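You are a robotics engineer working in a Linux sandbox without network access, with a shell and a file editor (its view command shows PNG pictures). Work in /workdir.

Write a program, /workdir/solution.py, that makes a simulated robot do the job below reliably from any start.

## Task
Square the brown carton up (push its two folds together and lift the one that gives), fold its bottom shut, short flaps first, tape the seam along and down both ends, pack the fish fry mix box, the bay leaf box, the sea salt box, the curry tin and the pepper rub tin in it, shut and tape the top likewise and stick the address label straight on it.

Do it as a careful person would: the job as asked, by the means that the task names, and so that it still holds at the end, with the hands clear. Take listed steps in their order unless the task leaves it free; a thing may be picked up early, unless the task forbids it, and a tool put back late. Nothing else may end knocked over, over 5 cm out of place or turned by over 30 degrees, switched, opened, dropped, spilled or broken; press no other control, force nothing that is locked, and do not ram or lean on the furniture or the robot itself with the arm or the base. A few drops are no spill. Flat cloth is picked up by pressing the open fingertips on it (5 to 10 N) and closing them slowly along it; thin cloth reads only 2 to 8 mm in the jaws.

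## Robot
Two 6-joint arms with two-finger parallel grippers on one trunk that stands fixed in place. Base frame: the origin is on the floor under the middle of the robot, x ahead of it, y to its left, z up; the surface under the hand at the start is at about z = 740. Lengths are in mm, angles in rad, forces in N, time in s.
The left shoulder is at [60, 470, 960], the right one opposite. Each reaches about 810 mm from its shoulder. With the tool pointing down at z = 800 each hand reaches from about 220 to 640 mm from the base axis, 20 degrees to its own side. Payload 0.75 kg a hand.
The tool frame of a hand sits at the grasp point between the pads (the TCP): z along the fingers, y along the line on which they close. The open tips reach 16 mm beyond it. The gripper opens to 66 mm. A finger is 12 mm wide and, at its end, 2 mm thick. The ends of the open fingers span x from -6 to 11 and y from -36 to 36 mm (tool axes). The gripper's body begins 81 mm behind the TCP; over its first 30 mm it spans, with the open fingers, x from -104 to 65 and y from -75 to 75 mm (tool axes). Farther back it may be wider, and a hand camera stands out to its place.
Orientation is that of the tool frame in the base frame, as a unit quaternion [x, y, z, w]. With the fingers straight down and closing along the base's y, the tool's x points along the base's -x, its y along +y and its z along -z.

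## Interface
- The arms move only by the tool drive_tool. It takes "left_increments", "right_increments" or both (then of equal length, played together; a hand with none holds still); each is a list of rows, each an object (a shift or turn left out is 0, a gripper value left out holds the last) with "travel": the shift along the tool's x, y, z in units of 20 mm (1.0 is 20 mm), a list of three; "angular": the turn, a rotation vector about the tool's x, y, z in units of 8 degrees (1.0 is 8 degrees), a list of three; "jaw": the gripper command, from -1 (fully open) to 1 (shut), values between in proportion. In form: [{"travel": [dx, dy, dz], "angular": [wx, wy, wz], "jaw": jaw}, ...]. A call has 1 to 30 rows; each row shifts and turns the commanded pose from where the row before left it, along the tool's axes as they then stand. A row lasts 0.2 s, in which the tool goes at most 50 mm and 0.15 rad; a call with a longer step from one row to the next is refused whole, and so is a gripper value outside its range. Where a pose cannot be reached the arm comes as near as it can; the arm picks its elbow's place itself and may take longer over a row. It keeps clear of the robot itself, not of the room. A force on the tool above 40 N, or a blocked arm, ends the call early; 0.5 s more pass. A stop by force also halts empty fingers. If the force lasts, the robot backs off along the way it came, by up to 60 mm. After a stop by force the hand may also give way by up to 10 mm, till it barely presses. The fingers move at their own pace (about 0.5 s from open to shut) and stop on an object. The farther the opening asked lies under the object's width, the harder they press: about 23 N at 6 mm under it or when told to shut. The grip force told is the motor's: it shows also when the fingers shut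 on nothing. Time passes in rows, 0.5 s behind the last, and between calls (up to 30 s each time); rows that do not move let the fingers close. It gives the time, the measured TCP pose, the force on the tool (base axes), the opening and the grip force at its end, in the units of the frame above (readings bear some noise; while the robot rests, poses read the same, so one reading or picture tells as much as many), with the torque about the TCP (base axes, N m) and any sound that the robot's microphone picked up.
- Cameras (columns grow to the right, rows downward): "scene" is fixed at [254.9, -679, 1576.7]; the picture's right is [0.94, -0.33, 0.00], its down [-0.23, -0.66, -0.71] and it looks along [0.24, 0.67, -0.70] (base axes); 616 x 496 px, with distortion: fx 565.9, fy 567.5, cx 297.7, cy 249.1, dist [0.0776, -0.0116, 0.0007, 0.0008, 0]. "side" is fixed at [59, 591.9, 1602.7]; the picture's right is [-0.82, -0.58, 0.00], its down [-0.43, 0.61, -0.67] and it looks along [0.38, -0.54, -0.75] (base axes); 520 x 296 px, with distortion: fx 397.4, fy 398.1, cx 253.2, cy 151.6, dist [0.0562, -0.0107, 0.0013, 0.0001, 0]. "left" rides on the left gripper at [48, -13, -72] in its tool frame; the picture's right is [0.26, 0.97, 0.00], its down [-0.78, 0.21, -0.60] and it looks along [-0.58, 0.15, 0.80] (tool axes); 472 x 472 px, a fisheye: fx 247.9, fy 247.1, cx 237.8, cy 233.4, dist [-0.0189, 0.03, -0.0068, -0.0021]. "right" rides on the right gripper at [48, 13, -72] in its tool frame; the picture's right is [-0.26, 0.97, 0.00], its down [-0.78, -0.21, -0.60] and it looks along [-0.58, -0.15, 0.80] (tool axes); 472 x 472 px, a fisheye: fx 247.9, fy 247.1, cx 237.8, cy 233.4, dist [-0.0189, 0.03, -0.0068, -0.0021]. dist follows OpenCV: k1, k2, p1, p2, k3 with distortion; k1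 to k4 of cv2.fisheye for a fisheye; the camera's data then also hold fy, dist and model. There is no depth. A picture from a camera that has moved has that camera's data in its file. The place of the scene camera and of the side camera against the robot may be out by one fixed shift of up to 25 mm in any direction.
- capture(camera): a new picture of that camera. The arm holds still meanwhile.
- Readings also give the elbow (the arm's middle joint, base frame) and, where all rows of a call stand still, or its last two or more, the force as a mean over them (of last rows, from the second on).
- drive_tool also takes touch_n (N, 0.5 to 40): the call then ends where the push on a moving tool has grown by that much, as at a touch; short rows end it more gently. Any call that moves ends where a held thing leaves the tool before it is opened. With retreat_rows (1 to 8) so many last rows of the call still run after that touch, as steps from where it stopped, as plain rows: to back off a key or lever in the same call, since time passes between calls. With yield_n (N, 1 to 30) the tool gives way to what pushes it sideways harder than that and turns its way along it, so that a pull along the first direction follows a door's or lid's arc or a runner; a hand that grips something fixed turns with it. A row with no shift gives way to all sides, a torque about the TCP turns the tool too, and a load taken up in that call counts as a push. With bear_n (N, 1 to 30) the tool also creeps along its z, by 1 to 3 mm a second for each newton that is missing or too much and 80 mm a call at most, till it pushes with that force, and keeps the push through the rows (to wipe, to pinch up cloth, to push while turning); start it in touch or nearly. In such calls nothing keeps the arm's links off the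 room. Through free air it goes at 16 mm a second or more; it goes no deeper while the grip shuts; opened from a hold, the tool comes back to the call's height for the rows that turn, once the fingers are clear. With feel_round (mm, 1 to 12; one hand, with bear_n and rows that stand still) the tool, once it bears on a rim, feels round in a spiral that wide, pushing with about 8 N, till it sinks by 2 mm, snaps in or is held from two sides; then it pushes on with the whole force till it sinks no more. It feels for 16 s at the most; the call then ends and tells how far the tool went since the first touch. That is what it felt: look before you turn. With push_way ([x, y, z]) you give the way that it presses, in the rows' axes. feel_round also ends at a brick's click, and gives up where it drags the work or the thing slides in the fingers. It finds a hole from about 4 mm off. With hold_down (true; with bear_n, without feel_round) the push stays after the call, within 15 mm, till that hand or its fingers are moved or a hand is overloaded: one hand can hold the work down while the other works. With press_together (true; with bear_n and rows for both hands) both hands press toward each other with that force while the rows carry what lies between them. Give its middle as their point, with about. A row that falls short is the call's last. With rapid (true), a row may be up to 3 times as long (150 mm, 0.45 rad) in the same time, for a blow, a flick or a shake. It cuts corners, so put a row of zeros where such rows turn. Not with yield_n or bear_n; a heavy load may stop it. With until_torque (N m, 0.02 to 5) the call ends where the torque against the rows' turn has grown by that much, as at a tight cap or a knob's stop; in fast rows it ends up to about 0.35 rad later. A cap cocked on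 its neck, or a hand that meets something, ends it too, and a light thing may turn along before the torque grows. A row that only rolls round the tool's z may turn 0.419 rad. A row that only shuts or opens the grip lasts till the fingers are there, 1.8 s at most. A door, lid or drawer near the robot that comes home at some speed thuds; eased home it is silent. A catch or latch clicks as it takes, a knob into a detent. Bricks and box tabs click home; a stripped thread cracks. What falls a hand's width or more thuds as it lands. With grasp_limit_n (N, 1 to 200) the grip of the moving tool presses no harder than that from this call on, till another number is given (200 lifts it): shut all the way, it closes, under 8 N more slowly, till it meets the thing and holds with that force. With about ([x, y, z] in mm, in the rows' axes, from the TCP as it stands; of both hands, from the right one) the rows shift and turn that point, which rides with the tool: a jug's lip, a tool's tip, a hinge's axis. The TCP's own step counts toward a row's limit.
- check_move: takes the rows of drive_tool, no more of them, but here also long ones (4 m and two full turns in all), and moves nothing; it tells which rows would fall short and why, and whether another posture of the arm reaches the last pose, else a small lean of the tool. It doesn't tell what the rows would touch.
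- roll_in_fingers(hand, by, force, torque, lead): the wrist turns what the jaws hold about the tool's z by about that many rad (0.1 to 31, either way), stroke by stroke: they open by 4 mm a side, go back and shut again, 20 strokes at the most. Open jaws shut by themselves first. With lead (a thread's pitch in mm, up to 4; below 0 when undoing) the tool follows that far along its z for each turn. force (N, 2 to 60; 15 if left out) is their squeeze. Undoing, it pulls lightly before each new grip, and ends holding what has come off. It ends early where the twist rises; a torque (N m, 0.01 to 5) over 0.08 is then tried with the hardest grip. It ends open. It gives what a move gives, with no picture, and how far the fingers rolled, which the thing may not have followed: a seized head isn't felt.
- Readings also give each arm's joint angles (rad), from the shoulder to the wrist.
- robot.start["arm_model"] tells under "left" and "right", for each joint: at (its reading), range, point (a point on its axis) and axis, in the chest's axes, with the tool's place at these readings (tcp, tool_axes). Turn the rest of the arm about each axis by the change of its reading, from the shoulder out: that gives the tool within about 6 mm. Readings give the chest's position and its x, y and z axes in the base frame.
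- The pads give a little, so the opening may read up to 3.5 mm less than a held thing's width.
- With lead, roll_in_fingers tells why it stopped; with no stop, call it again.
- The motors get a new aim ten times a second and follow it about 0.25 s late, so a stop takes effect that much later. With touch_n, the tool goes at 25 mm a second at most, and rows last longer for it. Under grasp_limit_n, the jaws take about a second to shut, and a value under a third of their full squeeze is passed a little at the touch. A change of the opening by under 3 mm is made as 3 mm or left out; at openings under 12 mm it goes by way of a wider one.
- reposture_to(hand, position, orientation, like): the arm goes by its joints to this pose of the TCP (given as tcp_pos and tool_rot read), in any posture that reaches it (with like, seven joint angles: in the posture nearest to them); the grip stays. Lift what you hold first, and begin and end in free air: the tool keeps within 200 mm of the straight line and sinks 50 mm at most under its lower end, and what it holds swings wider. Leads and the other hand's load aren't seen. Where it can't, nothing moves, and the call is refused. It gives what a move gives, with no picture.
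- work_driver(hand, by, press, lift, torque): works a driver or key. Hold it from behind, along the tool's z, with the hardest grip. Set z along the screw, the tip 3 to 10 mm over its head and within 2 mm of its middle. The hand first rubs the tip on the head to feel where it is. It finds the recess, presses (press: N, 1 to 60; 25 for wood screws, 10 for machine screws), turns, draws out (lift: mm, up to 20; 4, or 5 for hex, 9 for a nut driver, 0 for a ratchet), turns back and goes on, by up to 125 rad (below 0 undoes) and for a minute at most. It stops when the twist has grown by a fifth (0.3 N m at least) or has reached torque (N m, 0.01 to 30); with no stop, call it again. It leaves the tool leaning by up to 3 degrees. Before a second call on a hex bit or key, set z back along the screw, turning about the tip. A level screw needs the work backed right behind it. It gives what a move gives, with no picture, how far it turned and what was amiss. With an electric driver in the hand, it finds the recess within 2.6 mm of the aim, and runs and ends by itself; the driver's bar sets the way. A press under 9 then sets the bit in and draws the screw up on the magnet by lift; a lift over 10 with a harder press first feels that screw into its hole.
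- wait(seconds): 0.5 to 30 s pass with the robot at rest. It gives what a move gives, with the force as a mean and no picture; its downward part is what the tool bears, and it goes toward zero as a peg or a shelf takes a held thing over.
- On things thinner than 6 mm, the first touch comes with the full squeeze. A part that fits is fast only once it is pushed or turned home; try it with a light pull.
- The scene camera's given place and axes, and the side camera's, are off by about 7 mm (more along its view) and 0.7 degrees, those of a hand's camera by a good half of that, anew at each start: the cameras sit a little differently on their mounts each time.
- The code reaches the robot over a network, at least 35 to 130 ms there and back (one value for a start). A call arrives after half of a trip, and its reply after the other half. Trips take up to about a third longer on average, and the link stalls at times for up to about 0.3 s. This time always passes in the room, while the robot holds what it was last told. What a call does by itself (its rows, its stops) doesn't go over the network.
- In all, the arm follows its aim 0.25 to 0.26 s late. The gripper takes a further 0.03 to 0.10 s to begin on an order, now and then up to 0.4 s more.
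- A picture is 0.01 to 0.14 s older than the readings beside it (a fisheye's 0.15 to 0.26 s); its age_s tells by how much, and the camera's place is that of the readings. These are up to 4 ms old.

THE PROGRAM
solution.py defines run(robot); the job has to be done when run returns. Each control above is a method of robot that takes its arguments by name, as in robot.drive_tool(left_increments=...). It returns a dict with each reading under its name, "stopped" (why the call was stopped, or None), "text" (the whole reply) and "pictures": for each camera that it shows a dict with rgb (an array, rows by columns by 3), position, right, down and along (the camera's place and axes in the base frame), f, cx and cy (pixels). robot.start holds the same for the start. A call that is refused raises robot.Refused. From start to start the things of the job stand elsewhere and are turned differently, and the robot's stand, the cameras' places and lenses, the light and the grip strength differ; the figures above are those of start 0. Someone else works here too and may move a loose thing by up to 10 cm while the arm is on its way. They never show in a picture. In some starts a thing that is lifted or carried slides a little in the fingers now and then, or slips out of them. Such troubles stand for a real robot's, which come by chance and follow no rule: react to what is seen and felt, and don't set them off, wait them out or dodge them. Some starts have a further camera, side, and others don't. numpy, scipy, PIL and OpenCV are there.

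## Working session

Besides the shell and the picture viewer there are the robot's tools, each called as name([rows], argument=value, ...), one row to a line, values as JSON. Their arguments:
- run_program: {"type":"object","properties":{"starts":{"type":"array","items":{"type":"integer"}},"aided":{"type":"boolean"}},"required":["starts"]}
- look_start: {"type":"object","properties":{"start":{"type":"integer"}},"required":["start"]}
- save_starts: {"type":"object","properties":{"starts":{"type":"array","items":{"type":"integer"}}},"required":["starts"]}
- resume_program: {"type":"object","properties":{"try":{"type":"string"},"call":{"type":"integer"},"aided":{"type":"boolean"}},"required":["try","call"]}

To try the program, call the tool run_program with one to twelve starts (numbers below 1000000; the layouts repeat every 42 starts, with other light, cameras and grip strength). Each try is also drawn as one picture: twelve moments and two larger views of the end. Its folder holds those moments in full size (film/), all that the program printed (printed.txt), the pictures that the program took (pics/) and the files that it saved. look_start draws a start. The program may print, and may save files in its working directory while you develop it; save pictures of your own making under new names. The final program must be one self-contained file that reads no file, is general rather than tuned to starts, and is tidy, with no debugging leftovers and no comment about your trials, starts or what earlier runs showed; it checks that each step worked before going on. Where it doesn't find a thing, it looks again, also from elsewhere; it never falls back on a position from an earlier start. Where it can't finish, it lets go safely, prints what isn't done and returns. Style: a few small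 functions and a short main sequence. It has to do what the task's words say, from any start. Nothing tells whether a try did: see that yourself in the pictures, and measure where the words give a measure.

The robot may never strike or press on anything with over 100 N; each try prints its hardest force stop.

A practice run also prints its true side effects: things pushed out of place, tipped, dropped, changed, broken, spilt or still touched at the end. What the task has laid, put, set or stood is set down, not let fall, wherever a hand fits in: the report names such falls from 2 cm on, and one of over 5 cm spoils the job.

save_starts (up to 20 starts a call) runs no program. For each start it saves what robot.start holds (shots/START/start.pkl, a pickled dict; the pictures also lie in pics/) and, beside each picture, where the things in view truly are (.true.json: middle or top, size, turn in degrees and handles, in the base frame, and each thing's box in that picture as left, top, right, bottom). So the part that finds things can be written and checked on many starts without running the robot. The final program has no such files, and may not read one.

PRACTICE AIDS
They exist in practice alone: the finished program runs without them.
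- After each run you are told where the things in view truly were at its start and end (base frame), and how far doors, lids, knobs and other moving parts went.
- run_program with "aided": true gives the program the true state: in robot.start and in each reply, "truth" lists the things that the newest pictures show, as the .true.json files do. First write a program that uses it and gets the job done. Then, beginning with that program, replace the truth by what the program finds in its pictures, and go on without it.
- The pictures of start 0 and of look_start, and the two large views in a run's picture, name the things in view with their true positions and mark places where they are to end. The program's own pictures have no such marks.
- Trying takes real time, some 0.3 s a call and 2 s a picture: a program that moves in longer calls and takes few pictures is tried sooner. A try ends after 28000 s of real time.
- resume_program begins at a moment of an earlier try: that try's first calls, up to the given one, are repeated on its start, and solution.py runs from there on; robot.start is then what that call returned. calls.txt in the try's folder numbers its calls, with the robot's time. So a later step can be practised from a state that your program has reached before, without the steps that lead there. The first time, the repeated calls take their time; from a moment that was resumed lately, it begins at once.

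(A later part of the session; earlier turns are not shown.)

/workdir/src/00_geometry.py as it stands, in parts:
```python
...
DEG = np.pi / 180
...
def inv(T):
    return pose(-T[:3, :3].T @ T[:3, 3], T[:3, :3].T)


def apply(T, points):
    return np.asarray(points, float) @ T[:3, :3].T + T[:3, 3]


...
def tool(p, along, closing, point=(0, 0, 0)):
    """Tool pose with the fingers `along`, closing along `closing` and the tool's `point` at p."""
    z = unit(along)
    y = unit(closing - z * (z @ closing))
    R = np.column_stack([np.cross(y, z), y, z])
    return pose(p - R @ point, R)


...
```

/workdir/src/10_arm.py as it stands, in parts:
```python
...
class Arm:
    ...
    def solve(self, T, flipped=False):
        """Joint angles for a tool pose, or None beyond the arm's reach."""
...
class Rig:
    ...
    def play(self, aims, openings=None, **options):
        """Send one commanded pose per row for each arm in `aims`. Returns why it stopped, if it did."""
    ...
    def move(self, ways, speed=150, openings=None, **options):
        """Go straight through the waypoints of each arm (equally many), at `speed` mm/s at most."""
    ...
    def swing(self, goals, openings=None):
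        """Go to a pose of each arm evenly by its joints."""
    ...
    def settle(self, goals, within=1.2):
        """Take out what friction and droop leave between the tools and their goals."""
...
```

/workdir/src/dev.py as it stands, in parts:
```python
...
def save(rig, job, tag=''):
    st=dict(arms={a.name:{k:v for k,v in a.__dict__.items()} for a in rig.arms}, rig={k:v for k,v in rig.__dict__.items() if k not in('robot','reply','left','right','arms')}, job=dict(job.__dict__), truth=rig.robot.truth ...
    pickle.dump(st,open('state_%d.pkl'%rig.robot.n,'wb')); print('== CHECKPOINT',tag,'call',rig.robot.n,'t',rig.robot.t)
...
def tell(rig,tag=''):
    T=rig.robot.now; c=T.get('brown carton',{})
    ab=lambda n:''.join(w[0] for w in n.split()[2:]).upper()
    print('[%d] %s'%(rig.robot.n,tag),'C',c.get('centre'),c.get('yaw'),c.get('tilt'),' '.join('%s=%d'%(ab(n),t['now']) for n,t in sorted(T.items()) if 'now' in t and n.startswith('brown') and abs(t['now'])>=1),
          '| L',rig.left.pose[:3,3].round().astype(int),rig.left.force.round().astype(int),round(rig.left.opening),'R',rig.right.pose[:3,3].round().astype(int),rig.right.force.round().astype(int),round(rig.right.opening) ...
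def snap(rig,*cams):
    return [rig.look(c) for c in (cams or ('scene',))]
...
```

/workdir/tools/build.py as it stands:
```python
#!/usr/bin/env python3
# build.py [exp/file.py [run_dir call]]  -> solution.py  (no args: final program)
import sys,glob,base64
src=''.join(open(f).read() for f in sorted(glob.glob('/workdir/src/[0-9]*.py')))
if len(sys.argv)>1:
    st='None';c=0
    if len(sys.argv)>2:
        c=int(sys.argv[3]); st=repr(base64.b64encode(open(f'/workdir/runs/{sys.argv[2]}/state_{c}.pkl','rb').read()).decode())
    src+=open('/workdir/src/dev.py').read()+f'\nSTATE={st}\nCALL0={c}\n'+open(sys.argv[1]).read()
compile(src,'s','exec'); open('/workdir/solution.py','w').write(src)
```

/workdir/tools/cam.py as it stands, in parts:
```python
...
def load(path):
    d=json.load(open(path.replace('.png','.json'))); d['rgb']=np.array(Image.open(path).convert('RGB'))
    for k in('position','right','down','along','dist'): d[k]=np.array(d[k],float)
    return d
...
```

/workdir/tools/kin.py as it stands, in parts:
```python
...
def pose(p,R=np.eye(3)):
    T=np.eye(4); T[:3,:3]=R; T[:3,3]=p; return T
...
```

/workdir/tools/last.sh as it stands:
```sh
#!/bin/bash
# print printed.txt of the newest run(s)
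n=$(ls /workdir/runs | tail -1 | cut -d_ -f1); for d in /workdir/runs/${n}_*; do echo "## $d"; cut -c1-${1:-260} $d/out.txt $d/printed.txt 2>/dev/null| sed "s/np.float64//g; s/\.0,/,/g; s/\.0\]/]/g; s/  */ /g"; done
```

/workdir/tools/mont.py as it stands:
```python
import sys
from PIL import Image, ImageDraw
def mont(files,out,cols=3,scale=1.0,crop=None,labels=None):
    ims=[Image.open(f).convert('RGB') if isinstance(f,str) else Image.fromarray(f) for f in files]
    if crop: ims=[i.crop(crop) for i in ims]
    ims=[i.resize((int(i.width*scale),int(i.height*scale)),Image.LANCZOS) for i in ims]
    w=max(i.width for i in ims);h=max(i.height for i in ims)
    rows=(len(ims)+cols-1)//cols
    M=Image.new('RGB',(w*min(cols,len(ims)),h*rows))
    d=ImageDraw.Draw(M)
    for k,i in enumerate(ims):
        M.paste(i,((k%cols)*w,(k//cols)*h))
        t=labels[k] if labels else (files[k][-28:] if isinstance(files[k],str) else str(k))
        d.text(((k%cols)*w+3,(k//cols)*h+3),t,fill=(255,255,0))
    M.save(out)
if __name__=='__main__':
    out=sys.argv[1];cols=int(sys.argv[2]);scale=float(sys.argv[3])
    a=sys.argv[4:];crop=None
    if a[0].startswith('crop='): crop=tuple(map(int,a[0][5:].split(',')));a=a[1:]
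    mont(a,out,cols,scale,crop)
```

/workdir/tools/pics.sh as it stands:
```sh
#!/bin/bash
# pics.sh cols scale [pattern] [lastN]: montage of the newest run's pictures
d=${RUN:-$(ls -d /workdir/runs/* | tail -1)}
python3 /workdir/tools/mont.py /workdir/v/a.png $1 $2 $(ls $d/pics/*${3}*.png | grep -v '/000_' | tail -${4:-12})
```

View /workdir/start0/pics/000_scene.png

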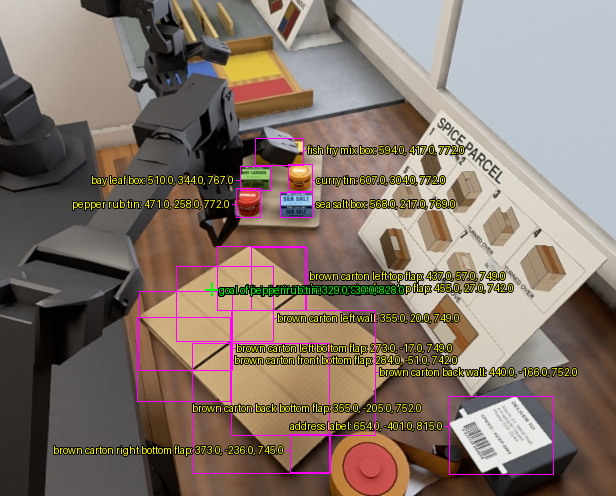

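```bash
cd /workdir && python3 -c "
import json
d=json.load(open('shots/27/pics/000_scene.true.json'))
for t in (d if isinstance(d,list) else d.get('things',d)): print(t)
" | cut -c1-520; cat runs/012_start27/out.txt | cut -c1-200 | head -50
```

```text
{'name': 'brown carton', 'centre': [395.0, -45.0, 742.0], 'size': [240.0, 101.0, 4.0], 'yaw': -90.0, 'tilt': 0, 'foot_top_z': [740.0, 743.0]}
{'name': 'fish fry mix box', 'centre': [375.0, 275.0, 772.0], 'size': [115.0, 55.0, 40.0], 'yaw': 135.0, 'tilt': 0, 'foot_top_z': [752.0, 792.0], 'box': [233, 335, 267, 394]}
{'name': 'brown carton inside', 'top': [350.0, -45.0, 828.0], 'size': [228.0, 158.0], 'yaw': -90.0}
{'name': 'bay leaf box', 'centre': [482.0, 306.0, 767.0], 'size': [70.0, 50.0, 30.0], 'yaw': 135.0, 'tilt': 0, 'foot_top_z': [752.0, 782.0], 'box': [184, 322, 216, 361]}
{'name': 'sea salt box', 'centre': [483.0, 446.0, 769.0], 'size': [70.0, 45.0, 35.0], 'yaw': 135.0, 'tilt': 0, 'foot_top_z': [752.0, 787.0], 'box': [120, 361, 155, 407]}
{'name': 'curry tin', 'centre': [412.0, 383.0, 772.0], 'size': [53.0, 53.0, 40.0], 'yaw': 132.0, 'tilt': 0, 'foot_top_z': [752.0, 792.0], 'box': [175, 366, 207, 404]}
{'name': 'pepper rub tin', 'centre': [554.0, 368.0, 772.0], 'size': [53.0, 53.0, 40.0], 'yaw': 132.0, 'tilt': 0, 'foot_top_z': [752.0, 792.0], 'box': [134, 319, 165, 354]}
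{'name': 'address label', 'centre': [639.0, -430.0, 815.0], 'size': [76.0, 114.0, 0.0], 'yaw': -90.0, 'tilt': 0, 'foot_top_z': [814.0, 816.0], 'box': [357, 119, 408, 147]}
{'name': 'brown carton front bottom flap', 'centre': [301.0, -45.0, 742.0], 'handles': [[266.0, -6.0, 742.0]], 'moves': 'turns', 'axis': [0.0, 1.0, 0.0], 'pivot': [344.0, -45.0, 742.0], 'now': 0.0, 'shut_open': [90.0, 0.0], 'box': [337, 276, 442, 346]}
{'name': 'brown carton left bottom flap', 'centre': [305.0, -10.0, 749.0], 'handles': [[270.0, -37.0, 750.0]], 'moves': 'turns', 'axis': [0.0, -1.0, 0.03], 'pivot': [348.0, -10.0, 749.0], 'now': 0.0, 'shut_open': [90.0, 0.0], 'box': [335, 275, 421, 343]}
{'name': 'brown carton left wall', 'centre': [395.0, -10.0, 749.0], 'moves': 'turns', 'axis': [-1.0, 0.0, 0.0], 'pivot': [395.0, -95.0, 750.0], 'now': 2.0, 'shut_open': [90.0, 0.0], 'box': [323, 253, 389, 320]}
{'name': 'brown carton back bottom flap', 'centre': [301.0, -215.0, 752.0], 'handles': [[266.0, -254.0, 752.0]], 'moves': 'turns', 'axis': [0.0, -1.0, 0.0], 'pivot': [344.0, -215.0, 752.0], 'now': 0.0, 'shut_open': [90.0, 0.0], 'box': [391, 223, 488, 296]}
{'name': 'brown carton back wall', 'centre': [395.0, -215.0, 752.0], 'moves': 'turns', 'axis': [-1.0, 0.0, 0.0], 'pivot': [395.0, -335.0, 750.0], 'now': 178.0, 'shut_open': [90.0, 0.0], 'box': [353, 203, 457, 276]}
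{'name': 'seasoning board', 'centre': [445.0, 339.0, 746.0], 'size': [210.0, 300.0, 12.0], 'yaw': 132.0, 'tilt': 0, 'foot_top_z': [740.0, 752.0], 'box': [106, 322, 275, 423]}
{'name': 'brown carton left top flap', 'centre': [485.0, -10.0, 749.0], 'handles': [[520.0, -10.0, 749.0]], 'moves': 'turns', 'axis': [0.0, 1.0, -0.03], 'pivot': [442.0, -10.0, 749.0], 'now': 0.0, 'shut_open': [90.0, 0.0], 'box': [304, 236, 353, 278]}
{'name': 'brown carton front top flap', 'centre': [489.0, -45.0, 742.0], 'handles': [[524.0, -45.0, 742.0]], 'moves': 'turns', 'axis': [0.0, -1.0, 0.0], 'pivot': [446.0, -45.0, 742.0], 'now': 0.0, 'shut_open': [90.0, 0.0], 'box': [326, 236, 353, 253]}
blade [0.7 0.7 1.7 0.6 0.6 0.2] [ 0.1  0.5  2.1  0.8  0.6 -0.6]
[50] down C [395.0, -45.0, 742.0] -90.0 0 BW=178 LW=2 | L [398  91 756] [-3  1  3] 0 R [ 397 -349  757] [-6  1  2] 0
   [-124.6    1.3  290.9    2.7] [-6.  6.  4.] [-5. -2.  4.] 2.0 0
   [-123.     1.   290.7    2.3] [-8. 12.  8.] [-7. -6.  4.] 2.0 0
   [-121.4    1.1  291.8    6.2] [-8. 13.  9.] [-0. -8. -6.] 2.0 0
   [-120.5    1.2  292.6    8.8] [-9. 16. 10.] [  0. -10.  -6.] 2.0 1
   [-119.7    0.9  293.2   11.1] [-10.  19.  12.] [ -1. -14.  -6.] 2.0 1
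   [-119.     1.2  294.    13.1] [-10.  22.  13.] [ -2. -16.  -6.] 2.0 1
   [-118.6    1.1  294.4   16.2] [-10.  24.  15.] [ -2. -19.  -5.] 2.0 2
   [-118.3    1.   294.9   18.5] [-12.  26.  16.] [ -3. -22.  -6.] 2.0 2
   [-117.3    1.   295.2   20.6] [-12.  28.  17.] [ -3. -23.  -6.] 2.0 3
blade [ 0.6  0.7  1.7  1.1  0.6 -0.3] [-0.   0.6  2.1  1.1  0.8 -1. ]
  [66] STOPPED stopped in row 1 (right hand): the force on the tool passed its limit at 47
  [68] STOPPED stopped in row 1 (right hand): the force on the tool passed its limit at 40
[68] down C [402.0, -42.0, 742.0] -91.0 0 BW=178 LW=2 RW=2 | L [410  94 762] [ 2 -1 -1] 0 R [ 409 -347  786] [1 0 3] 0
   [-120.4   10.9  285.8   34.5] [-6.  5.  4.] [ 1. -2.  4.] 2.0 0
   [-115.3   11.7  277.2   34.1] [-4.  5.  3.] [-1. -1.  2.] 2.0 0
   [-111.3   11.2  273.4   40.1] [-6.  5.  3.] [ 4. -0. -6.] 2.0 0
   [-108.    11.   269.    43.3] [-6.  5.  4.] [ 4. -0. -6.] 2.0 0
   [-103.    11.2  265.3   46.1] [-6.  6.  3.] [ 2. -1. -6.] 2.0 0
   [-99.6  11.4 260.9  48.8] [-5.  5.  4.] [ 1. -0. -6.] 2.0 0
   [-95.8  11.5 256.9  52.4] [-6.  7.  4.] [ 0. -0. -5.] 2.0 0
   [-92.4  10.9 252.9  55.2] [-6.  6.  3.] [-1. -2. -5.] 2.0 0
   [-87.8  11.5 248.9  57.2] [-7.  5.  3.] [-2. -1. -5.] 2.0 0
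   [-84.1  11.7 245.3  59.8] [-6.  6.  2.] [-1. -1. -5.] 2.0 0
   [-80.2  12.3 241.1  64.1] [-7.  7.  3.] [-0. -0. -5.] 2.0 0
two [ 0.6  0.6  1.8  0.6  0.6 -1.4] [ 0.1  0.6  2.1  1.1  0.7 -2.4]
[93] down C [401.0, 0.0, 742.0] -90.0 0 BW=178 LW=2 | L [401 136 767] [-4  2  2] 66 R [ 400 -309  762] [-6  0  3] 66
   [-120.2   12.4  290.6   10.5] [-5.  6.  2.] [-5. -2.  3.] 2.0 0
   [-115.4   12.6  284.2    9.1] [-7.  5.  4.] [-6. -2.  3.] 2.0 0
   [-114.8   12.5  284.7   13.7] [-7.  8.  5.] [ 1. -3. -6.] 2.0 1
   [-114.4   12.1  285.    15.4] [-8. 12.  8.] [-0. -6. -6.] 2.0 1
   [-113.9   11.9  285.3   16.9] [-9. 14.  9.] [-2. -9. -6.] 2.0 1
   [-106.2   14.1  276.6   20.8] [-5.  7.  6.] [-0. -6. -6.] 2.0 2
   [-99.7  15.1 272.5  24.5] [-6.  8.  6.] [-2. -5. -6.] 2.0 2
   [-96.8  15.8 269.5  27.2] [-5. 10.  8.] [-2. -7. -7.] 2.0 3
   [-93.   16.5 267.6  29. ] [-6. 10.  7.] [-1. -8. -6.] 2.0 3
   [-90.3  16.8 265.9  31. ] [-5. 11.  9.] [-2. -9. -7.] 2.0 3
   [-87.2  17.9 263.3  33.6] [-5. 11. 10.] [ -2. -11.  -6.] 2.0 4
== CHECKPOINT end call 107 t 125.6
```

```bash
cd /workdir && cat > exp/sq5.py <<'EOF'
def experiment(rig,job):
    L,R=rig.arms
    F=job.flat
    pts={L:(0,33,16),R:(0,-33,16)}
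    def hand(s,a,z,lean):
        T=tool(np.array([a,0,z]),(s*np.sin(lean*DEG),0,-np.cos(lean*DEG)),-X,(4,33*s,16))
        return F@T
    def tip(a): return apply(inv(F)@a.pose,(4,33*a.side,16))
    def ang():
        T=rig.robot.now; return T.get('brown carton left wall',{}).get('now',T.get('brown carton right wall',{}).get('now'))
    def step(l,r,n=2):
        rig.play({a:[pose(F[:3,:3]@np.array(d,float))@a.aim]*n for a,d in((L,l),(R,r))})
        print('  ',tip(L),tip(R),L.force.round(),R.force.round(),ang(),rig.robot.now['brown carton']['tilt'])
        return ang()
    print(L.solve(hand(1,-132,0,18)),R.solve(hand(-1,302,0,18)))
    rig.swing({L:hand(1,-130,150,18),R:hand(-1,300,150,18)})
    g={L:hand(1,-128,14,18),R:hand(-1,298,14,18)}
    rig.move(g); rig.settle(g)
    z0={}
    for a,aa in((L,-128),(R,298)):
        rig.move({a:hand(a.side,aa,-15,18)},speed=20,touch_n=8); z0[a]=tip(a)[2]; print('touch',tip(a))
    save(rig,job,'touched')
    for zl,zr in((3.5,10),(5,8.5),(2,11.5)):
        g={L:hand(1,-124,z0[L]+zl,18),R:hand(-1,294,z0[R]+zr,18)}
        rig.move(g,speed=40); rig.settle(g,0.6); rig.settle(g,0.6); print('at',zl,zr,tip(L),tip(R))
        step((7,0,0),(-7,0,0)); step((4,0,0),(-4,0,0))
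        for k in range(10):
            th=step((3,0,0),(-3,0,1.0))
            if th>5 or max(np.linalg.norm(a.force) for a in rig.arms)>35: break
        snap(rig,L,R)
        if th>5: return
        rig.move({L:hand(1,-130,10,18),R:hand(-1,300,14,18)},speed=40)
EOF
python3 tools/build.py exp/sq5.py 006_start27 39
```

```text
(no output)
```

resume_program(try="006_start27", call=39, aided=true)

```text
start 27: the program ran to its end; ended at 129 s after 79 calls; force stops 1, the hardest at 40 N; side effects: parcel left is still touched; picture: runs/013_start27/film.png
truly, at the start (base frame, mm): brown carton middle [395.0, -45.0, 742.0], turned -90.0 degrees; fish fry mix box middle [375.0, 275.0, 772.0], turned 135.0 degrees; brown carton inside top [350.0, -45.0, 828.0], turned -90.0 degrees; bay leaf box middle [482.0, 306.0, 767.0], turned 135.0 degrees; sea salt box middle [483.0, 446.0, 769.0], turned 135.0 degrees; curry tin middle [412.0, 383.0, 772.0], turned 132.0 degrees; pepper rub tin middle [554.0, 368.0, 772.0], turned 132.0 degrees; address label middle [639.0, -430.0, 815.0], turned -90.0 degrees; brown carton front bottom flap middle [301.0, -45.0, 742.0], turned to 0.0 degrees (shut 90.0, open 0.0); brown carton left bottom flap middle [305.0, -10.0, 749.0], turned to 0.0 degrees (shut 90.0, open 0.0); brown carton left wall middle [395.0, -10.0, 749.0], turned to 2.0 degrees (shut 90.0, open 0.0); brown carton back bottom flap middle [301.0, -215.0, 752.0], turned to 0.0 degrees (shut 90.0, open 0.0); brown carton back wall middle [395.0, -215.0, 752.0], turned to 178.0 degrees (shut 90.0, open 0.0); seasoning board middle [445.0, 339.0, 746.0], turned 132.0 degrees; brown carton left top flap middle [485.0, -10.0, 749.0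], turned to 0.0 degrees (shut 90.0, open 0.0); brown carton front top flap middle [489.0, -45.0, 742.0], turned to 0.0 degrees (shut 90.0, open 0.0)
truly, at the end (base frame, mm): brown carton middle [396.0, -10.0, 742.0], turned -88.0 degrees; fish fry mix box middle [375.0, 275.0, 772.0], turned 135.0 degrees; brown carton inside top [352.0, -11.0, 828.0], turned -88.0 degrees; bay leaf box middle [482.0, 306.0, 767.0], turned 135.0 degrees; sea salt box middle [483.0, 446.0, 769.0], turned 135.0 degrees; curry tin middle [412.0, 383.0, 772.0], turned 132.0 degrees; pepper rub tin middle [554.0, 368.0, 772.0], turned 132.0 degrees; address label middle [639.0, -430.0, 815.0], turned -90.0 degrees; brown carton left wall middle [395.0, 26.0, 749.0], turned to 2.0 degrees (shut 90.0, open 0.0); brown carton left top flap middle [485.0, 28.0, 749.0], turned to 0.0 degrees (shut 90.0, open 0.0); brown carton left bottom flap middle [305.0, 23.0, 749.0], turned to 0.0 degrees (shut 90.0, open 0.0); brown carton right wall middle [402.0, -215.0, 745.0], turned to 2.0 degrees (shut 90.0, open 0.0); brown carton front top flap middle [490.0, -7.0, 742.0], turned to 0.1 degrees (shut 90.0, open 0.0); brown carton front bottom flap middle [302.0, -12.0, 742.0], turned to 0.1 degrees (shut 90.0, open 0.0); red tape gun middle [410.0, -450.0, 769.0], turned 0.0 degrees; brown carton right bottom flap middle [312.0, -217.0, 745.0], turned to -0.0 degrees (shut 90.0, open 0.0)
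truly, parts that move: brown carton front bottom flap turns from 90 (shut) to 0 (open) degrees: 0 at the start, 0 to 0.1 on the way, 0.1 at the end; brown carton left bottom flap turns from 90 (shut) to 0 (open) degrees: 0 at the start, 0 to 0 on the way, 0 at the end; brown carton left wall turns from 90 (shut) to 0 (open) degrees: 2 at the start, 2 to 2.1 on the way, 2 at the end; brown carton back bottom flap turns from 90 (shut) to 0 (open) degrees: 0 at the start, 0 to 0 on the way, 0 at the end; brown carton back wall turns from 90 (shut) to 0 (open) degrees: 178 at the start, 178 to 178 on the way, 178 at the end; brown carton left top flap turns from 90 (shut) to 0 (open) degrees: 0 at the start, 0 to 0 on the way, 0 at the end; brown carton front top flap turns from 90 (shut) to 0 (open) degrees: 0 at the start, 0 to 0.1 on the way, 0.1 at the end; brown carton back top flap turns from 90 (shut) to 0 (open) degrees: 0 at the start, 0 to 0 on the way, 0 at the end
```

```bash
cd /workdir && tools/last.sh; tools/pics.sh 4 0.8 "" 6
```

```text
## /workdir/runs/013_start27
[0.8 0.7 1.5 0.3 0.7 0.6] [ 0.3 0.4 2.1 0.6 0.6 -0.2]
 [46] STOPPED stopped in row 6 (left hand): the force on the tool changed by as much as w
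touch [-128.7 0.2 1.6]
 [47] STOPPED stopped in row 7 (right hand): the force on the tool changed by as much as 
touch [297.3 -0.1 -0.6]
== CHECKPOINT touched call 47 t 64.5
at 3.5 10 [-125.7 -0.6 4.3] [294.2 1.6 10.7]
 [-120.5 2.9 9.4] [291.3 -0.2 10.5] [-6. 7. 3.] [-2. -2. 1.] 2.0 0
 [-117.1 2.8 9.9] [288.5 -1.9 10.1] [-6. 7. 2.] [-5. -2. 2.] 2.0 0
 [-113.9 2.2 10.2] [286.1 -2.7 10.5] [-7. 8. 2.] [-4. -3. 0.] 2.0 0
 [-111. 3.5 9.7] [283.7 -2.7 11.3] [-6. 8. 2.] [-6. -3. 1.] 2.0 0
 [-109.1 4.3 10.1] [281.6 -2.7 11.7] [-7. 8. 2.] [-6. -4. 1.] 2.0 0
 [-106.3 4.3 10.2] [278.7 -2.2 12.9] [-6. 8. 3.] [-5. -3. 1.] 2.0 0
 [-103.3 4.1 10.3] [273.3 -3.2 13.9] [-6. 8. 2.] [-5. -2. 0.] 2.0 0
 [-100. 3.7 10.4] [269.9 -2.7 14.7] [-6. 9. 2.] [-5. -3. 1.] 2.0 0
 [-97.5 4. 10.5] [267.7 -2.2 15.8] [-7. 9. 3.] [-5. -2. 0.] 2.0 0
 [-94.8 4.3 10.7] [265.5 -3.1 16.1] [-6. 8. 2.] [-3. -4. 0.] 2.0 0
 [-91.8 4. 10.6] [262.4 -3.3 16.8] [-5. 8. 3.] [-6. -3. 1.] 2.0 0
 [-88.3 3.6 10.8] [259.2 -3.4 17.6] [-6. 9. 2.] [-4. -3. 0.] 2.0 0
at 5 8.5 [-122.2 1. 9. ] [293.9 1.1 7.7]
 [-121.7 1.4 9. ] [287.9 -0.9 7.5] [-8. 9. 19.] [-6. -3. 3.] 2.0 0
 [-120.5 2.3 8.9] [284.3 -1.1 7.9] [-11. 12. 21.] [-6. -2. 2.] 2.0 0
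 [-118.4 4.3 8.8] [281.4 -1.2 8.2] [-10. 12. 21.] [-5. -3. 1.] 2.0 0
 [-116.4 5.9 8.7] [277.9 -1.2 9.3] [-9. 12. 22.] [-6. -3. 2.] 2.0 0
 [-114.4 7.6 8.8] [275.2 -1.8 9.8] [-9. 12. 21.] [-5. -3. 1.] 2.0 0
 [-113.1 8.2 8.9] [275.7 -0.9 10.2] [-10. 14. 23.] [-4. -3. 1.] 2.0 0
 [-112.7 8.8 9.1] [276.1 -0.8 10.4] [-11. 15. 22.] [-4. -6. -0.] 2.0 0
 [-112. 9.6 8.9] [276.1 -0.4 10.8] [-11. 17. 24.] [-5. -8. 0.] 2.0 0
 [-111.5 10.2 8.9] [276.9 0.3 11. ] [-11. 17. 25.] [ -6. -11. 1.] 2.0 0
 [-111. 11.2 8.9] [277.1 0.9 11.4] [-12. 21. 25.] [ -7. -12. 1.] 2.0 0
 [-109.9 13.1 8.8] [278.2 1.2 11.6] [-14. 23. 27.] [ -6. -15. 0.] 2.1 0
at 2 11.5 [-121.4 2.6 8.2] [293.3 0.5 11.2]
 [104] STOPPED stopped in row 2 (left hand): the force on the tool passed its limit at 40 
 [-120.7 2.8 9. ] [290.4 -0.3 11. ] [ 2. -3. 3.] [2. 1. 1.] 2.0 0
 [-119.2 4.9 11.2] [290. -0.5 10.9] [-6. 7. 2.] [-3. -2. 1.] 2.0 0
 [-117.2 5.5 11.9] [287.9 -1.7 11. ] [-6. 8. 2.] [-4. -2. 0.] 2.0 0
 [-113.4 5.1 12.6] [285. -2.2 11.6] [-6. 7. 3.] [-4. -2. -1.] 2.0 0
 [-110.4 4.7 12.4] [282.6 -2.5 12.1] [-5. 8. 2.] [-4. -2. -1.] 2.0 0
 [-107.3 4.5 11.3] [279.7 -2.7 12.7] [-7. 8. 3.] [-4. -3. -2.] 2.0 0
 [-105. 4.9 11.6] [276.7 -1.8 14. ] [-6. 9. 2.] [-4. -2. -0.] 2.0 0
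 [-101.2 5.6 11.5] [273.6 -2.1 14.8] [-7. 9. 2.] [-4. -2. -1.] 2.0 0
 [-98.9 5.6 12.3] [271.7 -2.1 15.5] [-7. 8. 3.] [-4. -2. -2.] 2.0 0
 [-96.4 5.6 11.7] [267.7 -2. 16.4] [-7. 9. 2.] [-5. -3. -1.] 2.0 0
 [-93.6 5.8 11.2] [265.3 -2.8 16.9] [-6. 8. 2.] [-3. -2. -2.] 2.0 0
 [-91. 5.8 11.6] [261.9 -2.9 17.8] [-7. 8. 2.] [-4. -3. -1.] 2.0 0
== CHECKPOINT end call 118 t 129.3
```

```bash
cd /workdir && head -c 600 runs/013_start27/calls.txt; echo; python3 - <<'EOF'
import pickle,sys
sys.path.insert(0,'tools')
from lib import *
d=pickle.load(open('runs/005_start27/id.pkl','rb'))
print(type(d),len(d))
e=d[0] if isinstance(d,list) else d
print(type(e), e.keys() if hasattr(e,'keys') else len(e))
for k,v in (e.items() if hasattr(e,'items') else enumerate(e)): print(k,type(v),getattr(v,'shape',None), list(v.keys()) if hasattr(v,'keys') else '')
EOF
sed -n 1,40p tools/idan.py
```

```text
1 3.9 s drive_tool
2 5.0 s wait
3 5.0 s capture
4 5.3 s capture
5 7.7 s drive_tool
6 8.8 s wait
7 8.9 s capture
8 9.2 s capture
9 11.4 s drive_tool
10 12.6 s wait
11 12.7 s capture
12 12.9 s capture
13 19.7 s drive_tool
14 22.9 s drive_tool
15 24.0 s wait
16 24.1 s capture
17 24.4 s capture
18 31.1 s drive_tool
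19 32.3 s drive_tool
20 33.4 s wait
21 33.5 s capture
22 33.8 s capture
23 36.6 s drive_tool
24 37.7 s wait
25 37.8 s capture
26 38.0 s capture
27 40.5 s drive_tool
28 41.6 s wait
29 41.7 s capture
30 45.5 s drive_tool
31 46.6 s wait
32 46.7 s capture
33 47.0 s capture
34 49.8 s drive_t
<class 'tuple'> 2
<class 'tuple'> 2
0 <class 'list'> None 
1 <class 'dict'> None ['stopped', 'text', 'time_s', 'left_tcp_pos', 'left_tool_rot', 'left_contact_force', 'left_torque', 'left_opening', 'left_grip_force', 'left_joint angles', 'left_elbow', 'right_tcp_pos', 'right_tool_rot', 'right_contact_force', 'right_torque', 'right_opening', 'right_grip_force', 'right_joint angles', 'right_elbow', 'chest position', 'chest axes', 'truth', 'pictures', 'arm_model']
import sys,pickle; sys.path.insert(0,'/workdir/tools')
from kin import *
np.set_printoptions(precision=3,suppress=True,linewidth=170)
for run in('005_start27','005_start32'):
  D,st=pickle.load(open(f'runs/{run}/id.pkl','rb'))
  for h,s in(('left',1),('right',-1)):
    E=[];TAU=[];DIR=[];Q=[];qp=ik(s,pose(st[h+'_tcp_pos'],Rot.from_quat(st[h+'_tool_rot']).as_matrix())); DE=[]
    for d in D:
        w=d['wait']; q=np.delete(w[h+'_joint angles'],2); qc=ik(s,d['cmd'][h]); T,J,_=fk(s,q,True); J[:3]/=1000
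        f=np.r_[w.get(h+'_mean force',w[h+'_contact_force']),w[h+'_torque']]
        E.append(qc-q); TAU.append(J.T@f); DIR.append(np.sign(qc-qp)); qp=qc; Q.append(q); DE.append(np.array(w[h+'_tcp_pos'])-d['first'][h+'_tcp_pos'])
    E,TAU,DIR,Q=map(np.array,(E,TAU,DIR,Q))
    print(run,h,'creep',np.abs(DE).max(0))
    for j in range(6):
        g1=np.sin(Q[:,1]+.197);g2=np.sin(Q[:,1]+Q[:,2]); g3=np.array([fk(s,q,True)[1][2,4]/200 for q in Q]); g4=np.array([fk(s,q,True)[1][2,3]/200 for q in Q])
        A=np.c_[TAU[:,j],np.ones(len(E)),g1,g2,g3,g4]; c,*_=np.linalg.lstsq(A,E[:,j],rcond=None)
        A2=np.c_[DIR[:,j],np.ones(len(E))]; c2,*_=np.linalg.lstsq(A2,E[:,j],rcond=None)
        print(j,'std',np.round(E[:,j].std()*1e3,1),'fit(mrad)',c*1e3,'res',np.round((A@c-E[:,j]).std()*1e3,1),'| dir',c2*1e3,np.round((A2@c2-E[:,j]).std()*1e3,1),'tau',np.round(TAU[:,j].std(),2))
print(D[0]['wait']['text'])
```

```bash
cd /workdir && python3 tools/idan.py | cut -c1-170 | head -30
```

```text
005_start27 left creep [1.2 0.8 1.1]
0 std 4.5 fit(mrad) [-2.889  1.604  3.786 -3.755 -0.135  0.213] res 3.7 | dir [2.671 0.652] 3.6 tau 0.79
1 std 8.4 fit(mrad) [-6.36  -2.407 -4.608  4.192  0.366 -0.449] res 5.8 | dir [ 6.242 -3.529] 5.6 tau 0.97
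2 std 8.1 fit(mrad) [ -3.827 -15.866  15.993  15.592   8.829  -3.179] res 4.2 | dir [4.616 2.62 ] 6.7 tau 1.52
3 std 6.5 fit(mrad) [  2.556   0.642  14.954   4.723  -2.491 -11.745] res 4.6 | dir [-0.649  4.899] 6.4 tau 0.31
4 std 5.7 fit(mrad) [  0.847  25.856  -7.619 -31.832 -12.609  14.633] res 4.9 | dir [1.744 0.653] 5.4 tau 1.04
5 std 8.1 fit(mrad) [-44.05   -3.98  -14.822   9.777  10.432   1.311] res 4.4 | dir [5.129 0.986] 6.3 tau 0.11
005_start27 right creep [1.  0.7 1.2]
0 std 6.4 fit(mrad) [ -1.383 -19.471  -3.526  25.024   8.464  -2.608] res 5.8 | dir [4.041 2.033] 5.0 tau 0.82
1 std 9.9 fit(mrad) [ -3.337  32.744  11.079 -43.691 -26.255  -2.709] res 8.1 | dir [ 4.171 -8.147] 8.9 tau 0.78
2 std 10.2 fit(mrad) [-4.781  1.301 17.802 -5.922 -0.281  1.499] res 4.0 | dir [6.077 3.145] 8.2 tau 1.89
3 std 5.8 fit(mrad) [ 3.266 -3.726  6.815 -6.06  -7.087 -4.798] res 5.2 | dir [ 2.078 -9.787] 5.5 tau 0.36
4 std 6.9 fit(mrad) [  1.732  -6.923  -5.968   8.976   0.548 -12.73 ] res 4.9 | dir [ 0.548 -5.451] 6.9 tau 1.21
5 std 8.4 fit(mrad) [-56.962 -11.405 -17.68   21.992  18.001  -8.395] res 5.9 | dir [5.996 3.282] 5.9 tau 0.08
005_start32 left creep [0.7 0.5 1.1]
0 std 5.6 fit(mrad) [-3.304 -1.215  3.183  1.284  0.384 -2.051] res 4.8 | dir [3.823 1.167] 4.0 tau 0.84
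1 std 8.7 fit(mrad) [-5.475  2.571 -2.518 -2.034 -3.526  1.255] res 6.5 | dir [ 6.287 -2.483] 6.1 tau 1.09
2 std 8.9 fit(mrad) [ -4.341 -15.371  15.658  14.808   6.566  -2.327] res 3.7 | dir [5.76  2.002] 6.8 tau 1.69
3 std 6.5 fit(mrad) [  1.913  -7.207  14.584  17.017   3.856 -19.308] res 4.3 | dir [0.076 5.233] 6.5 tau 0.36
4 std 4.8 fit(mrad) [  0.957  27.33   -5.991 -36.261 -12.467  15.494] res 3.8 | dir [ 1.818 -0.326] 4.5 tau 1.11
5 std 6.8 fit(mrad) [-38.153   2.975  -9.86   -0.625   3.276   2.939] res 4.8 | dir [3.616 0.734] 5.8 tau 0.1
005_start32 right creep [0.9 1.  1.4]
0 std 5.2 fit(mrad) [ -1.553 -17.037 -10.913  27.144   9.642  -4.704] res 4.0 | dir [3.081 3.437] 4.2 tau 0.79
1 std 9.5 fit(mrad) [ -4.482  31.21   12.73  -41.531 -22.702  -4.665] res 7.7 | dir [ 4.871 -7.297] 8.2 tau 0.78
2 std 8.8 fit(mrad) [-4.115 -3.342  7.671  2.478  4.077  0.234] res 4.4 | dir [5.928 2.627] 6.5 tau 1.82
3 std 5.8 fit(mrad) [  4.563 -26.711  -6.452  18.317  16.965  -5.022] res 4.6 | dir [  2.507 -10.691] 5.2 tau 0.35
4 std 7.4 fit(mrad) [  0.614  -5.018   4.024   2.346  -4.305 -12.714] res 5.5 | dir [ 0.725 -6.815] 7.3 tau 1.18
5 std 7.0 fit(mrad) [-43.132   8.026  -6.381   1.337  -1.036  -5.831] res 5.7 | dir [3.966 4.884] 5.8 tau 0.07
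time_s: 4.5
left_tcp_pos: [393.8, 247.9, 907.5]
```

```bash
cd /workdir && cat > exp/sq6.py <<'EOF'
def experiment(rig,job):
    L,R=rig.arms
    F=job.flat
    pts={L:(0,0,16),R:(4,-33,16)}
    def hand(arm,a,z,lean,b=0):
        s=arm.side
        return F@tool(np.array([a,b,z]),(s*np.sin(lean*DEG),0,-np.cos(lean*DEG)),-X,pts[arm])
    def tip(a): return apply(inv(F)@a.pose,pts[a])
    def ang():
        T=rig.robot.now; return T.get('brown carton left wall',{}).get('now',T.get('brown carton right wall',{}).get('now'))
    def step(l,r,n=2):
        rig.play({a:[pose(F[:3,:3]@np.array(d,float))@a.aim]*n for a,d in((L,l),(R,r))})
        print('  ',tip(L),tip(R),L.force.round(),R.force.round(),ang(),rig.robot.now['brown carton']['tilt'])
        return ang()
    rig.move({L:hand(L,-130,60,18),R:hand(R,298,60,18)},openings={L:0})
    rig.move({L:hand(L,-126,20,34),R:hand(R,298,20,18)})
    rig.move({L:hand(L,-126,-15,34)},speed=20,touch_n=8); step((0,0,-2),(0,0,0))
    for zr in (9.5,):
        g={R:hand(R,296,zr,18)}
        rig.move(g,speed=40); rig.settle(g,0.6); print('at',zr,tip(L),tip(R))
        step((0,0,0),(-12,0,0)); step((3,0,0),(-6,0,0))
        for k in range(14):
            th=step((3,0,0),(-3,0,0.7))
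            if th>5 or max(np.linalg.norm(a.force) for a in rig.arms)>36: break
        snap(rig,L,R)
        if th>5: return
        for k in range(5):
            th=step((0,0,0),(0,0,5))
            if th>5: return
EOF
python3 tools/build.py exp/sq6.py 013_start27 47
```

```text
(no output)
```

resume_program(try="013_start27", call=47, aided=true)

```text
start 27: the program ran to its end; ended at 96 s after 32 calls; force stops 0; side effects: parcel is still touched; picture: runs/014_start27/film.png
truly, at the start (base frame, mm): brown carton middle [395.0, -45.0, 742.0], turned -90.0 degrees; fish fry mix box middle [375.0, 275.0, 772.0], turned 135.0 degrees; brown carton inside top [350.0, -45.0, 828.0], turned -90.0 degrees; bay leaf box middle [482.0, 306.0, 767.0], turned 135.0 degrees; sea salt box middle [483.0, 446.0, 769.0], turned 135.0 degrees; curry tin middle [412.0, 383.0, 772.0], turned 132.0 degrees; pepper rub tin middle [554.0, 368.0, 772.0], turned 132.0 degrees; address label middle [639.0, -430.0, 815.0], turned -90.0 degrees; brown carton front bottom flap middle [301.0, -45.0, 742.0], turned to 0.0 degrees (shut 90.0, open 0.0); brown carton left bottom flap middle [305.0, -10.0, 749.0], turned to 0.0 degrees (shut 90.0, open 0.0); brown carton left wall middle [395.0, -10.0, 749.0], turned to 2.0 degrees (shut 90.0, open 0.0); brown carton back bottom flap middle [301.0, -215.0, 752.0], turned to 0.0 degrees (shut 90.0, open 0.0); brown carton back wall middle [395.0, -215.0, 752.0], turned to 178.0 degrees (shut 90.0, open 0.0); seasoning board middle [445.0, 339.0, 746.0], turned 132.0 degrees; brown carton left top flap middle [485.0, -10.0, 749.0], turned to 0.0 degrees (shut 90.0, open 0.0); brown carton front top flap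 middle [489.0, -45.0, 742.0], turned to 0.0 degrees (shut 90.0, open 0.0)
truly, at the end (base frame, mm): brown carton middle [395.0, -81.0, 743.0], turned -91.0 degrees; fish fry mix box middle [375.0, 275.0, 772.0], turned 135.0 degrees; brown carton inside top [351.0, -81.0, 830.0], turned -91.0 degrees; bay leaf box middle [482.0, 306.0, 767.0], turned 135.0 degrees; sea salt box middle [483.0, 446.0, 769.0], turned 135.0 degrees; curry tin middle [412.0, 383.0, 772.0], turned 132.0 degrees; pepper rub tin middle [554.0, 368.0, 772.0], turned 132.0 degrees; address label middle [639.0, -430.0, 815.0], turned -90.0 degrees; brown carton back wall middle [393.0, -251.0, 751.0], turned to 178.0 degrees (shut 90.0, open 0.0); brown carton left wall middle [396.0, -46.0, 750.0], turned to 2.0 degrees (shut 90.0, open 0.0); brown carton back top flap middle [487.0, -252.0, 751.0], turned to 0.0 degrees (shut 90.0, open 0.0); brown carton back bottom flap middle [299.0, -249.0, 751.0], turned to 0.0 degrees (shut 90.0, open 0.0); brown carton left top flap middle [486.0, -47.0, 750.0], turned to 0.0 degrees (shut 90.0, open 0.0); brown carton left bottom flap middle [306.0, -44.0, 750.0], turned to 0.0 degrees (shut 90.0, open 0.0); brown carton front top flap middle [489.0, -82.0, 743.0], turned to 0.0 degrees (shut 90.0, open 0.0); brown carton front bottom flap middle [302.0, -79.0, 743.0], turned to -0.0 degrees (shut 90.0, open 0.0)
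truly, parts that move: brown carton front bottom flap turns from 90 (shut) to 0 (open) degrees: 0 at the start, 0 to 0 on the way, -0 at the end; brown carton left bottom flap turns from 90 (shut) to 0 (open) degrees: 0 at the start, 0 to 0 on the way, 0 at the end; brown carton left wall turns from 90 (shut) to 0 (open) degrees: 2 at the start, 2 to 2 on the way, 2 at the end; brown carton back bottom flap turns from 90 (shut) to 0 (open) degrees: 0 at the start, 0 to 0 on the way, 0 at the end; brown carton back wall turns from 90 (shut) to 0 (open) degrees: 178 at the start, 178 to 178 on the way, 178 at the end; brown carton left top flap turns from 90 (shut) to 0 (open) degrees: 0 at the start, 0 to 0 on the way, 0 at the end; brown carton front top flap turns from 90 (shut) to 0 (open) degrees: 0 at the start, 0 to 0 on the way, 0 at the end; brown carton back top flap turns from 90 (shut) to 0 (open) degrees: 0 at the start, 0 to 0 on the way, 0 at the end
```

```bash
cd /workdir && tools/last.sh; tools/pics.sh 4 1 "" 6
```

```text
## /workdir/runs/014_start27
 [50] STOPPED stopped in row 8 (left hand): the force on the tool changed by as much as w
 [-124.9 0.1 1.2] [297.1 -0.5 24.1] [-2. 0. 2.] [ 1. 1. -0.] 2.0 0
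at 9.5 [-124.9 0.1 1.2] [295.5 -0.5 8.7]
 [-124.9 0.1 1.2] [283.6 -1.3 9.8] [-2. 0. 1.] [-6. -2. 3.] 2.0 1
 [-123.8 1.4 2.4] [277.1 -1.2 9.7] [-5. 4. 3.] [-5. -4. 2.] 2.0 1
 [-121. 1. 2.3] [274.6 -1.3 9.6] [-5. 6. 3.] [-6. -4. 2.] 2.0 1
 [-118.9 0.9 2.2] [272.1 -0.6 10.3] [-5. 6. 3.] [-6. -4. 3.] 2.0 1
 [-117.1 1.4 1.5] [268.5 -0.8 11.1] [-5. 6. 3.] [-5. -4. 2.] 2.0 1
 [-114.8 2.2 1.6] [265.8 -1.2 11.6] [-5. 6. 3.] [-6. -4. 2.] 2.0 1
 [-111.6 1.9 1.6] [262.2 -0.7 12.3] [-5. 6. 3.] [-6. -3. 1.] 2.0 1
 [-108.7 2.3 1.6] [260.3 -1.2 12.6] [-6. 5. 2.] [-5. -3. 2.] 2.0 1
 [-106.2 3.3 1.4] [257.2 -0.6 13.8] [-6. 7. 4.] [-6. -3. 1.] 2.0 1
 [-102.9 3.2 1.3] [253.3 -1.2 14.6] [-6. 8. 4.] [-6. -5. 1.] 2.0 1
 [-100.3 2.7 1.4] [250.5 -0.5 15.7] [-6. 6. 5.] [-7. -4. 2.] 2.0 1
 [-97.2 3. 1.5] [247.7 0.3 16.9] [-6. 7. 4.] [-6. -3. 2.] 2.0 1
 [-95.3 3.2 1.6] [244.6 -0.6 17. ] [-5. 6. 5.] [-5. -3. 2.] 2.0 1
 [-93. 3.8 1.5] [241.5 -1.2 17.2] [-5. 7. 4.] [-6. -3. 2.] 2.0 1
 [-90.3 4.5 1.7] [239.3 -1. 18.1] [-5. 8. 4.] [-6. -4. 2.] 2.0 1
 [-87.4 4.6 1.6] [236.4 -1.2 19.3] [-5. 8. 4.] [-5. -4. 2.] 2.0 1
 [-87.1 4.5 1.6] [236.9 -3.5 19.3] [-5. 6. 3.] [-2. -2. -2.] 2.0 1
 [-86.9 4.6 1.6] [237.3 -4.5 21.1] [-4. 7. 2.] [-1. -1. -4.] 2.0 1
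 [-86.7 4.6 1.6] [237.5 -4.4 27.5] [-5. 5. 4.] [-1. -1. -5.] 2.0 1
 [-86.3 4.3 1.6] [237.3 -4.3 32.2] [-4. 5. 2.] [-2. -1. -6.] 2.0 1
 [-86.1 4.1 1.5] [236.8 -4.3 36.6] [-3. 4. 2.] [-2. -1. -5.] 2.0 1
== CHECKPOINT end call 79 t 96.0
```

```bash
cd /workdir && cat > exp/sq7.py <<'EOF'
def experiment(rig,job):
    L,R=rig.arms
    F=job.flat
    pts={L:(0,0,16),R:(0,0,16)}
    def pin(b,z,lean=32): return F@tool(np.array([30,b,z]),(0.15,np.sin(lean*DEG),-np.cos(lean*DEG)),Y,pts[L])
    def lift(a,z,lean=26,b=-95): return F@tool(np.array([a,b,z]),(-np.sin(lean*DEG),0,-np.cos(lean*DEG)),-X,pts[R])
    def tip(a): return apply(inv(F)@a.pose,pts[a])
    def ang():
        T=rig.robot.now; return T.get('brown carton left wall',{}).get('now',T.get('brown carton right wall',{}).get('now'))
    def step(l,r,n=2):
        rig.play({a:[pose(F[:3,:3]@np.array(d,float))@a.aim]*n for a,d in((L,l),(R,r))})
        tell(rig,str(tip(L))+str(tip(R)))
        return ang()
    print(L.solve(pin(-140,0)),R.solve(lift(296,0)))
    rig.swing({L:pin(-145,100),R:lift(298,100)},openings={L:0,R:0})
    rig.move({L:pin(-145,20),R:lift(298,20)})
    rig.move({R:lift(297,-15)},speed=20,touch_n=8)
    rig.move({L:pin(-142,8)},speed=50); rig.settle({L:pin(-142,8)}); tell(rig,str(tip(L)))
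    rig.move({L:pin(-132,8)},speed=30); rig.settle({L:pin(-132,8)}); tell(rig,str(tip(L)))
    rig.move({L:pin(-132,-15)},speed=20,touch_n=8); tell(rig,str(tip(L)))
    step((0,0,-6),(0,0,0)); snap(rig,L,R); save(rig,job,'pinned')
    step((0,0,0),(-11,0,0)); step((0,0,0),(-3,0,0))
    for k in range(8):
        th=step((0,0,0),(-1-0.3*k,0,7))
    snap(rig,L,R,'scene')
EOF
python3 tools/build.py exp/sq7.py 006_start27 39
```

```text
(no output)
```

resume_program(try="006_start27", call=39, aided=true)

```text
start 27: the program ran to its end; ended at 88 s after 30 calls; force stops 0; side effects: none; picture: runs/015_start27/film.png
truly, at the start (base frame, mm): brown carton middle [395.0, -45.0, 742.0], turned -90.0 degrees; fish fry mix box middle [375.0, 275.0, 772.0], turned 135.0 degrees; brown carton inside top [350.0, -45.0, 828.0], turned -90.0 degrees; bay leaf box middle [482.0, 306.0, 767.0], turned 135.0 degrees; sea salt box middle [483.0, 446.0, 769.0], turned 135.0 degrees; curry tin middle [412.0, 383.0, 772.0], turned 132.0 degrees; pepper rub tin middle [554.0, 368.0, 772.0], turned 132.0 degrees; address label middle [639.0, -430.0, 815.0], turned -90.0 degrees; brown carton front bottom flap middle [301.0, -45.0, 742.0], turned to 0.0 degrees (shut 90.0, open 0.0); brown carton left bottom flap middle [305.0, -10.0, 749.0], turned to 0.0 degrees (shut 90.0, open 0.0); brown carton left wall middle [395.0, -10.0, 749.0], turned to 2.0 degrees (shut 90.0, open 0.0); brown carton back bottom flap middle [301.0, -215.0, 752.0], turned to 0.0 degrees (shut 90.0, open 0.0); brown carton back wall middle [395.0, -215.0, 752.0], turned to 178.0 degrees (shut 90.0, open 0.0); seasoning board middle [445.0, 339.0, 746.0], turned 132.0 degrees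; brown carton left top flap middle [485.0, -10.0, 749.0], turned to 0.0 degrees (shut 90.0, open 0.0); brown carton front top flap middle [489.0, -45.0, 742.0], turned to 0.0 degrees (shut 90.0, open 0.0)
truly, at the end (base frame, mm): brown carton middle [395.0, -45.0, 742.0], turned -90.0 degrees; fish fry mix box middle [375.0, 275.0, 772.0], turned 135.0 degrees; brown carton inside top [350.0, -45.0, 828.0], turned -90.0 degrees; bay leaf box middle [482.0, 306.0, 767.0], turned 135.0 degrees; sea salt box middle [483.0, 446.0, 769.0], turned 135.0 degrees; curry tin middle [412.0, 383.0, 772.0], turned 132.0 degrees; pepper rub tin middle [554.0, 368.0, 772.0], turned 132.0 degrees; address label middle [639.0, -430.0, 815.0], turned -90.0 degrees; brown carton front bottom flap middle [301.0, -45.0, 742.0], turned to 0.0 degrees (shut 90.0, open 0.0); brown carton right bottom flap middle [305.0, -250.0, 745.0], turned to -0.0 degrees (shut 90.0, open 0.0); brown carton left bottom flap middle [305.0, -10.0, 749.0], turned to 0.0 degrees (shut 90.0, open 0.0); brown carton back bottom flap middle [301.0, -215.0, 752.0], turned to 0.0 degrees (shut 90.0, open 0.0); brown carton back wall middle [395.0, -215.0, 752.0], turned to 178.0 degrees (shut 90.0, open 0.0); brown carton left wall middle [395.0, -10.0, 749.0], turned to 2.0 degrees (shut 90.0, open 0.0); red tape gun middle [410.0, -450.0, 769.0], turned 0.0 degrees; brown carton back top flap middle [489.0, -215.0, 752.0], turned to 0.0 degrees (shut 90.0, open 0.0)
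truly, parts that move: brown carton front bottom flap turns from 90 (shut) to 0 (open) degrees: 0 at the start, 0 to 0 on the way, 0 at the end; brown carton left bottom flap turns from 90 (shut) to 0 (open) degrees: 0 at the start, 0 to 0 on the way, 0 at the end; brown carton left wall turns from 90 (shut) to 0 (open) degrees: 2 at the start, 2 to 2 on the way, 2 at the end; brown carton back bottom flap turns from 90 (shut) to 0 (open) degrees: 0 at the start, 0 to 0 on the way, 0 at the end; brown carton back wall turns from 90 (shut) to 0 (open) degrees: 178 at the start, 178 to 178 on the way, 178 at the end; brown carton left top flap turns from 90 (shut) to 0 (open) degrees: 0 at the start, 0 to 0 on the way, 0 at the end; brown carton front top flap turns from 90 (shut) to 0 (open) degrees: 0 at the start, 0 to 0 on the way, 0 at the end; brown carton back top flap turns from 90 (shut) to 0 (open) degrees: 0 at the start, 0 to 0 on the way, 0 at the end
```

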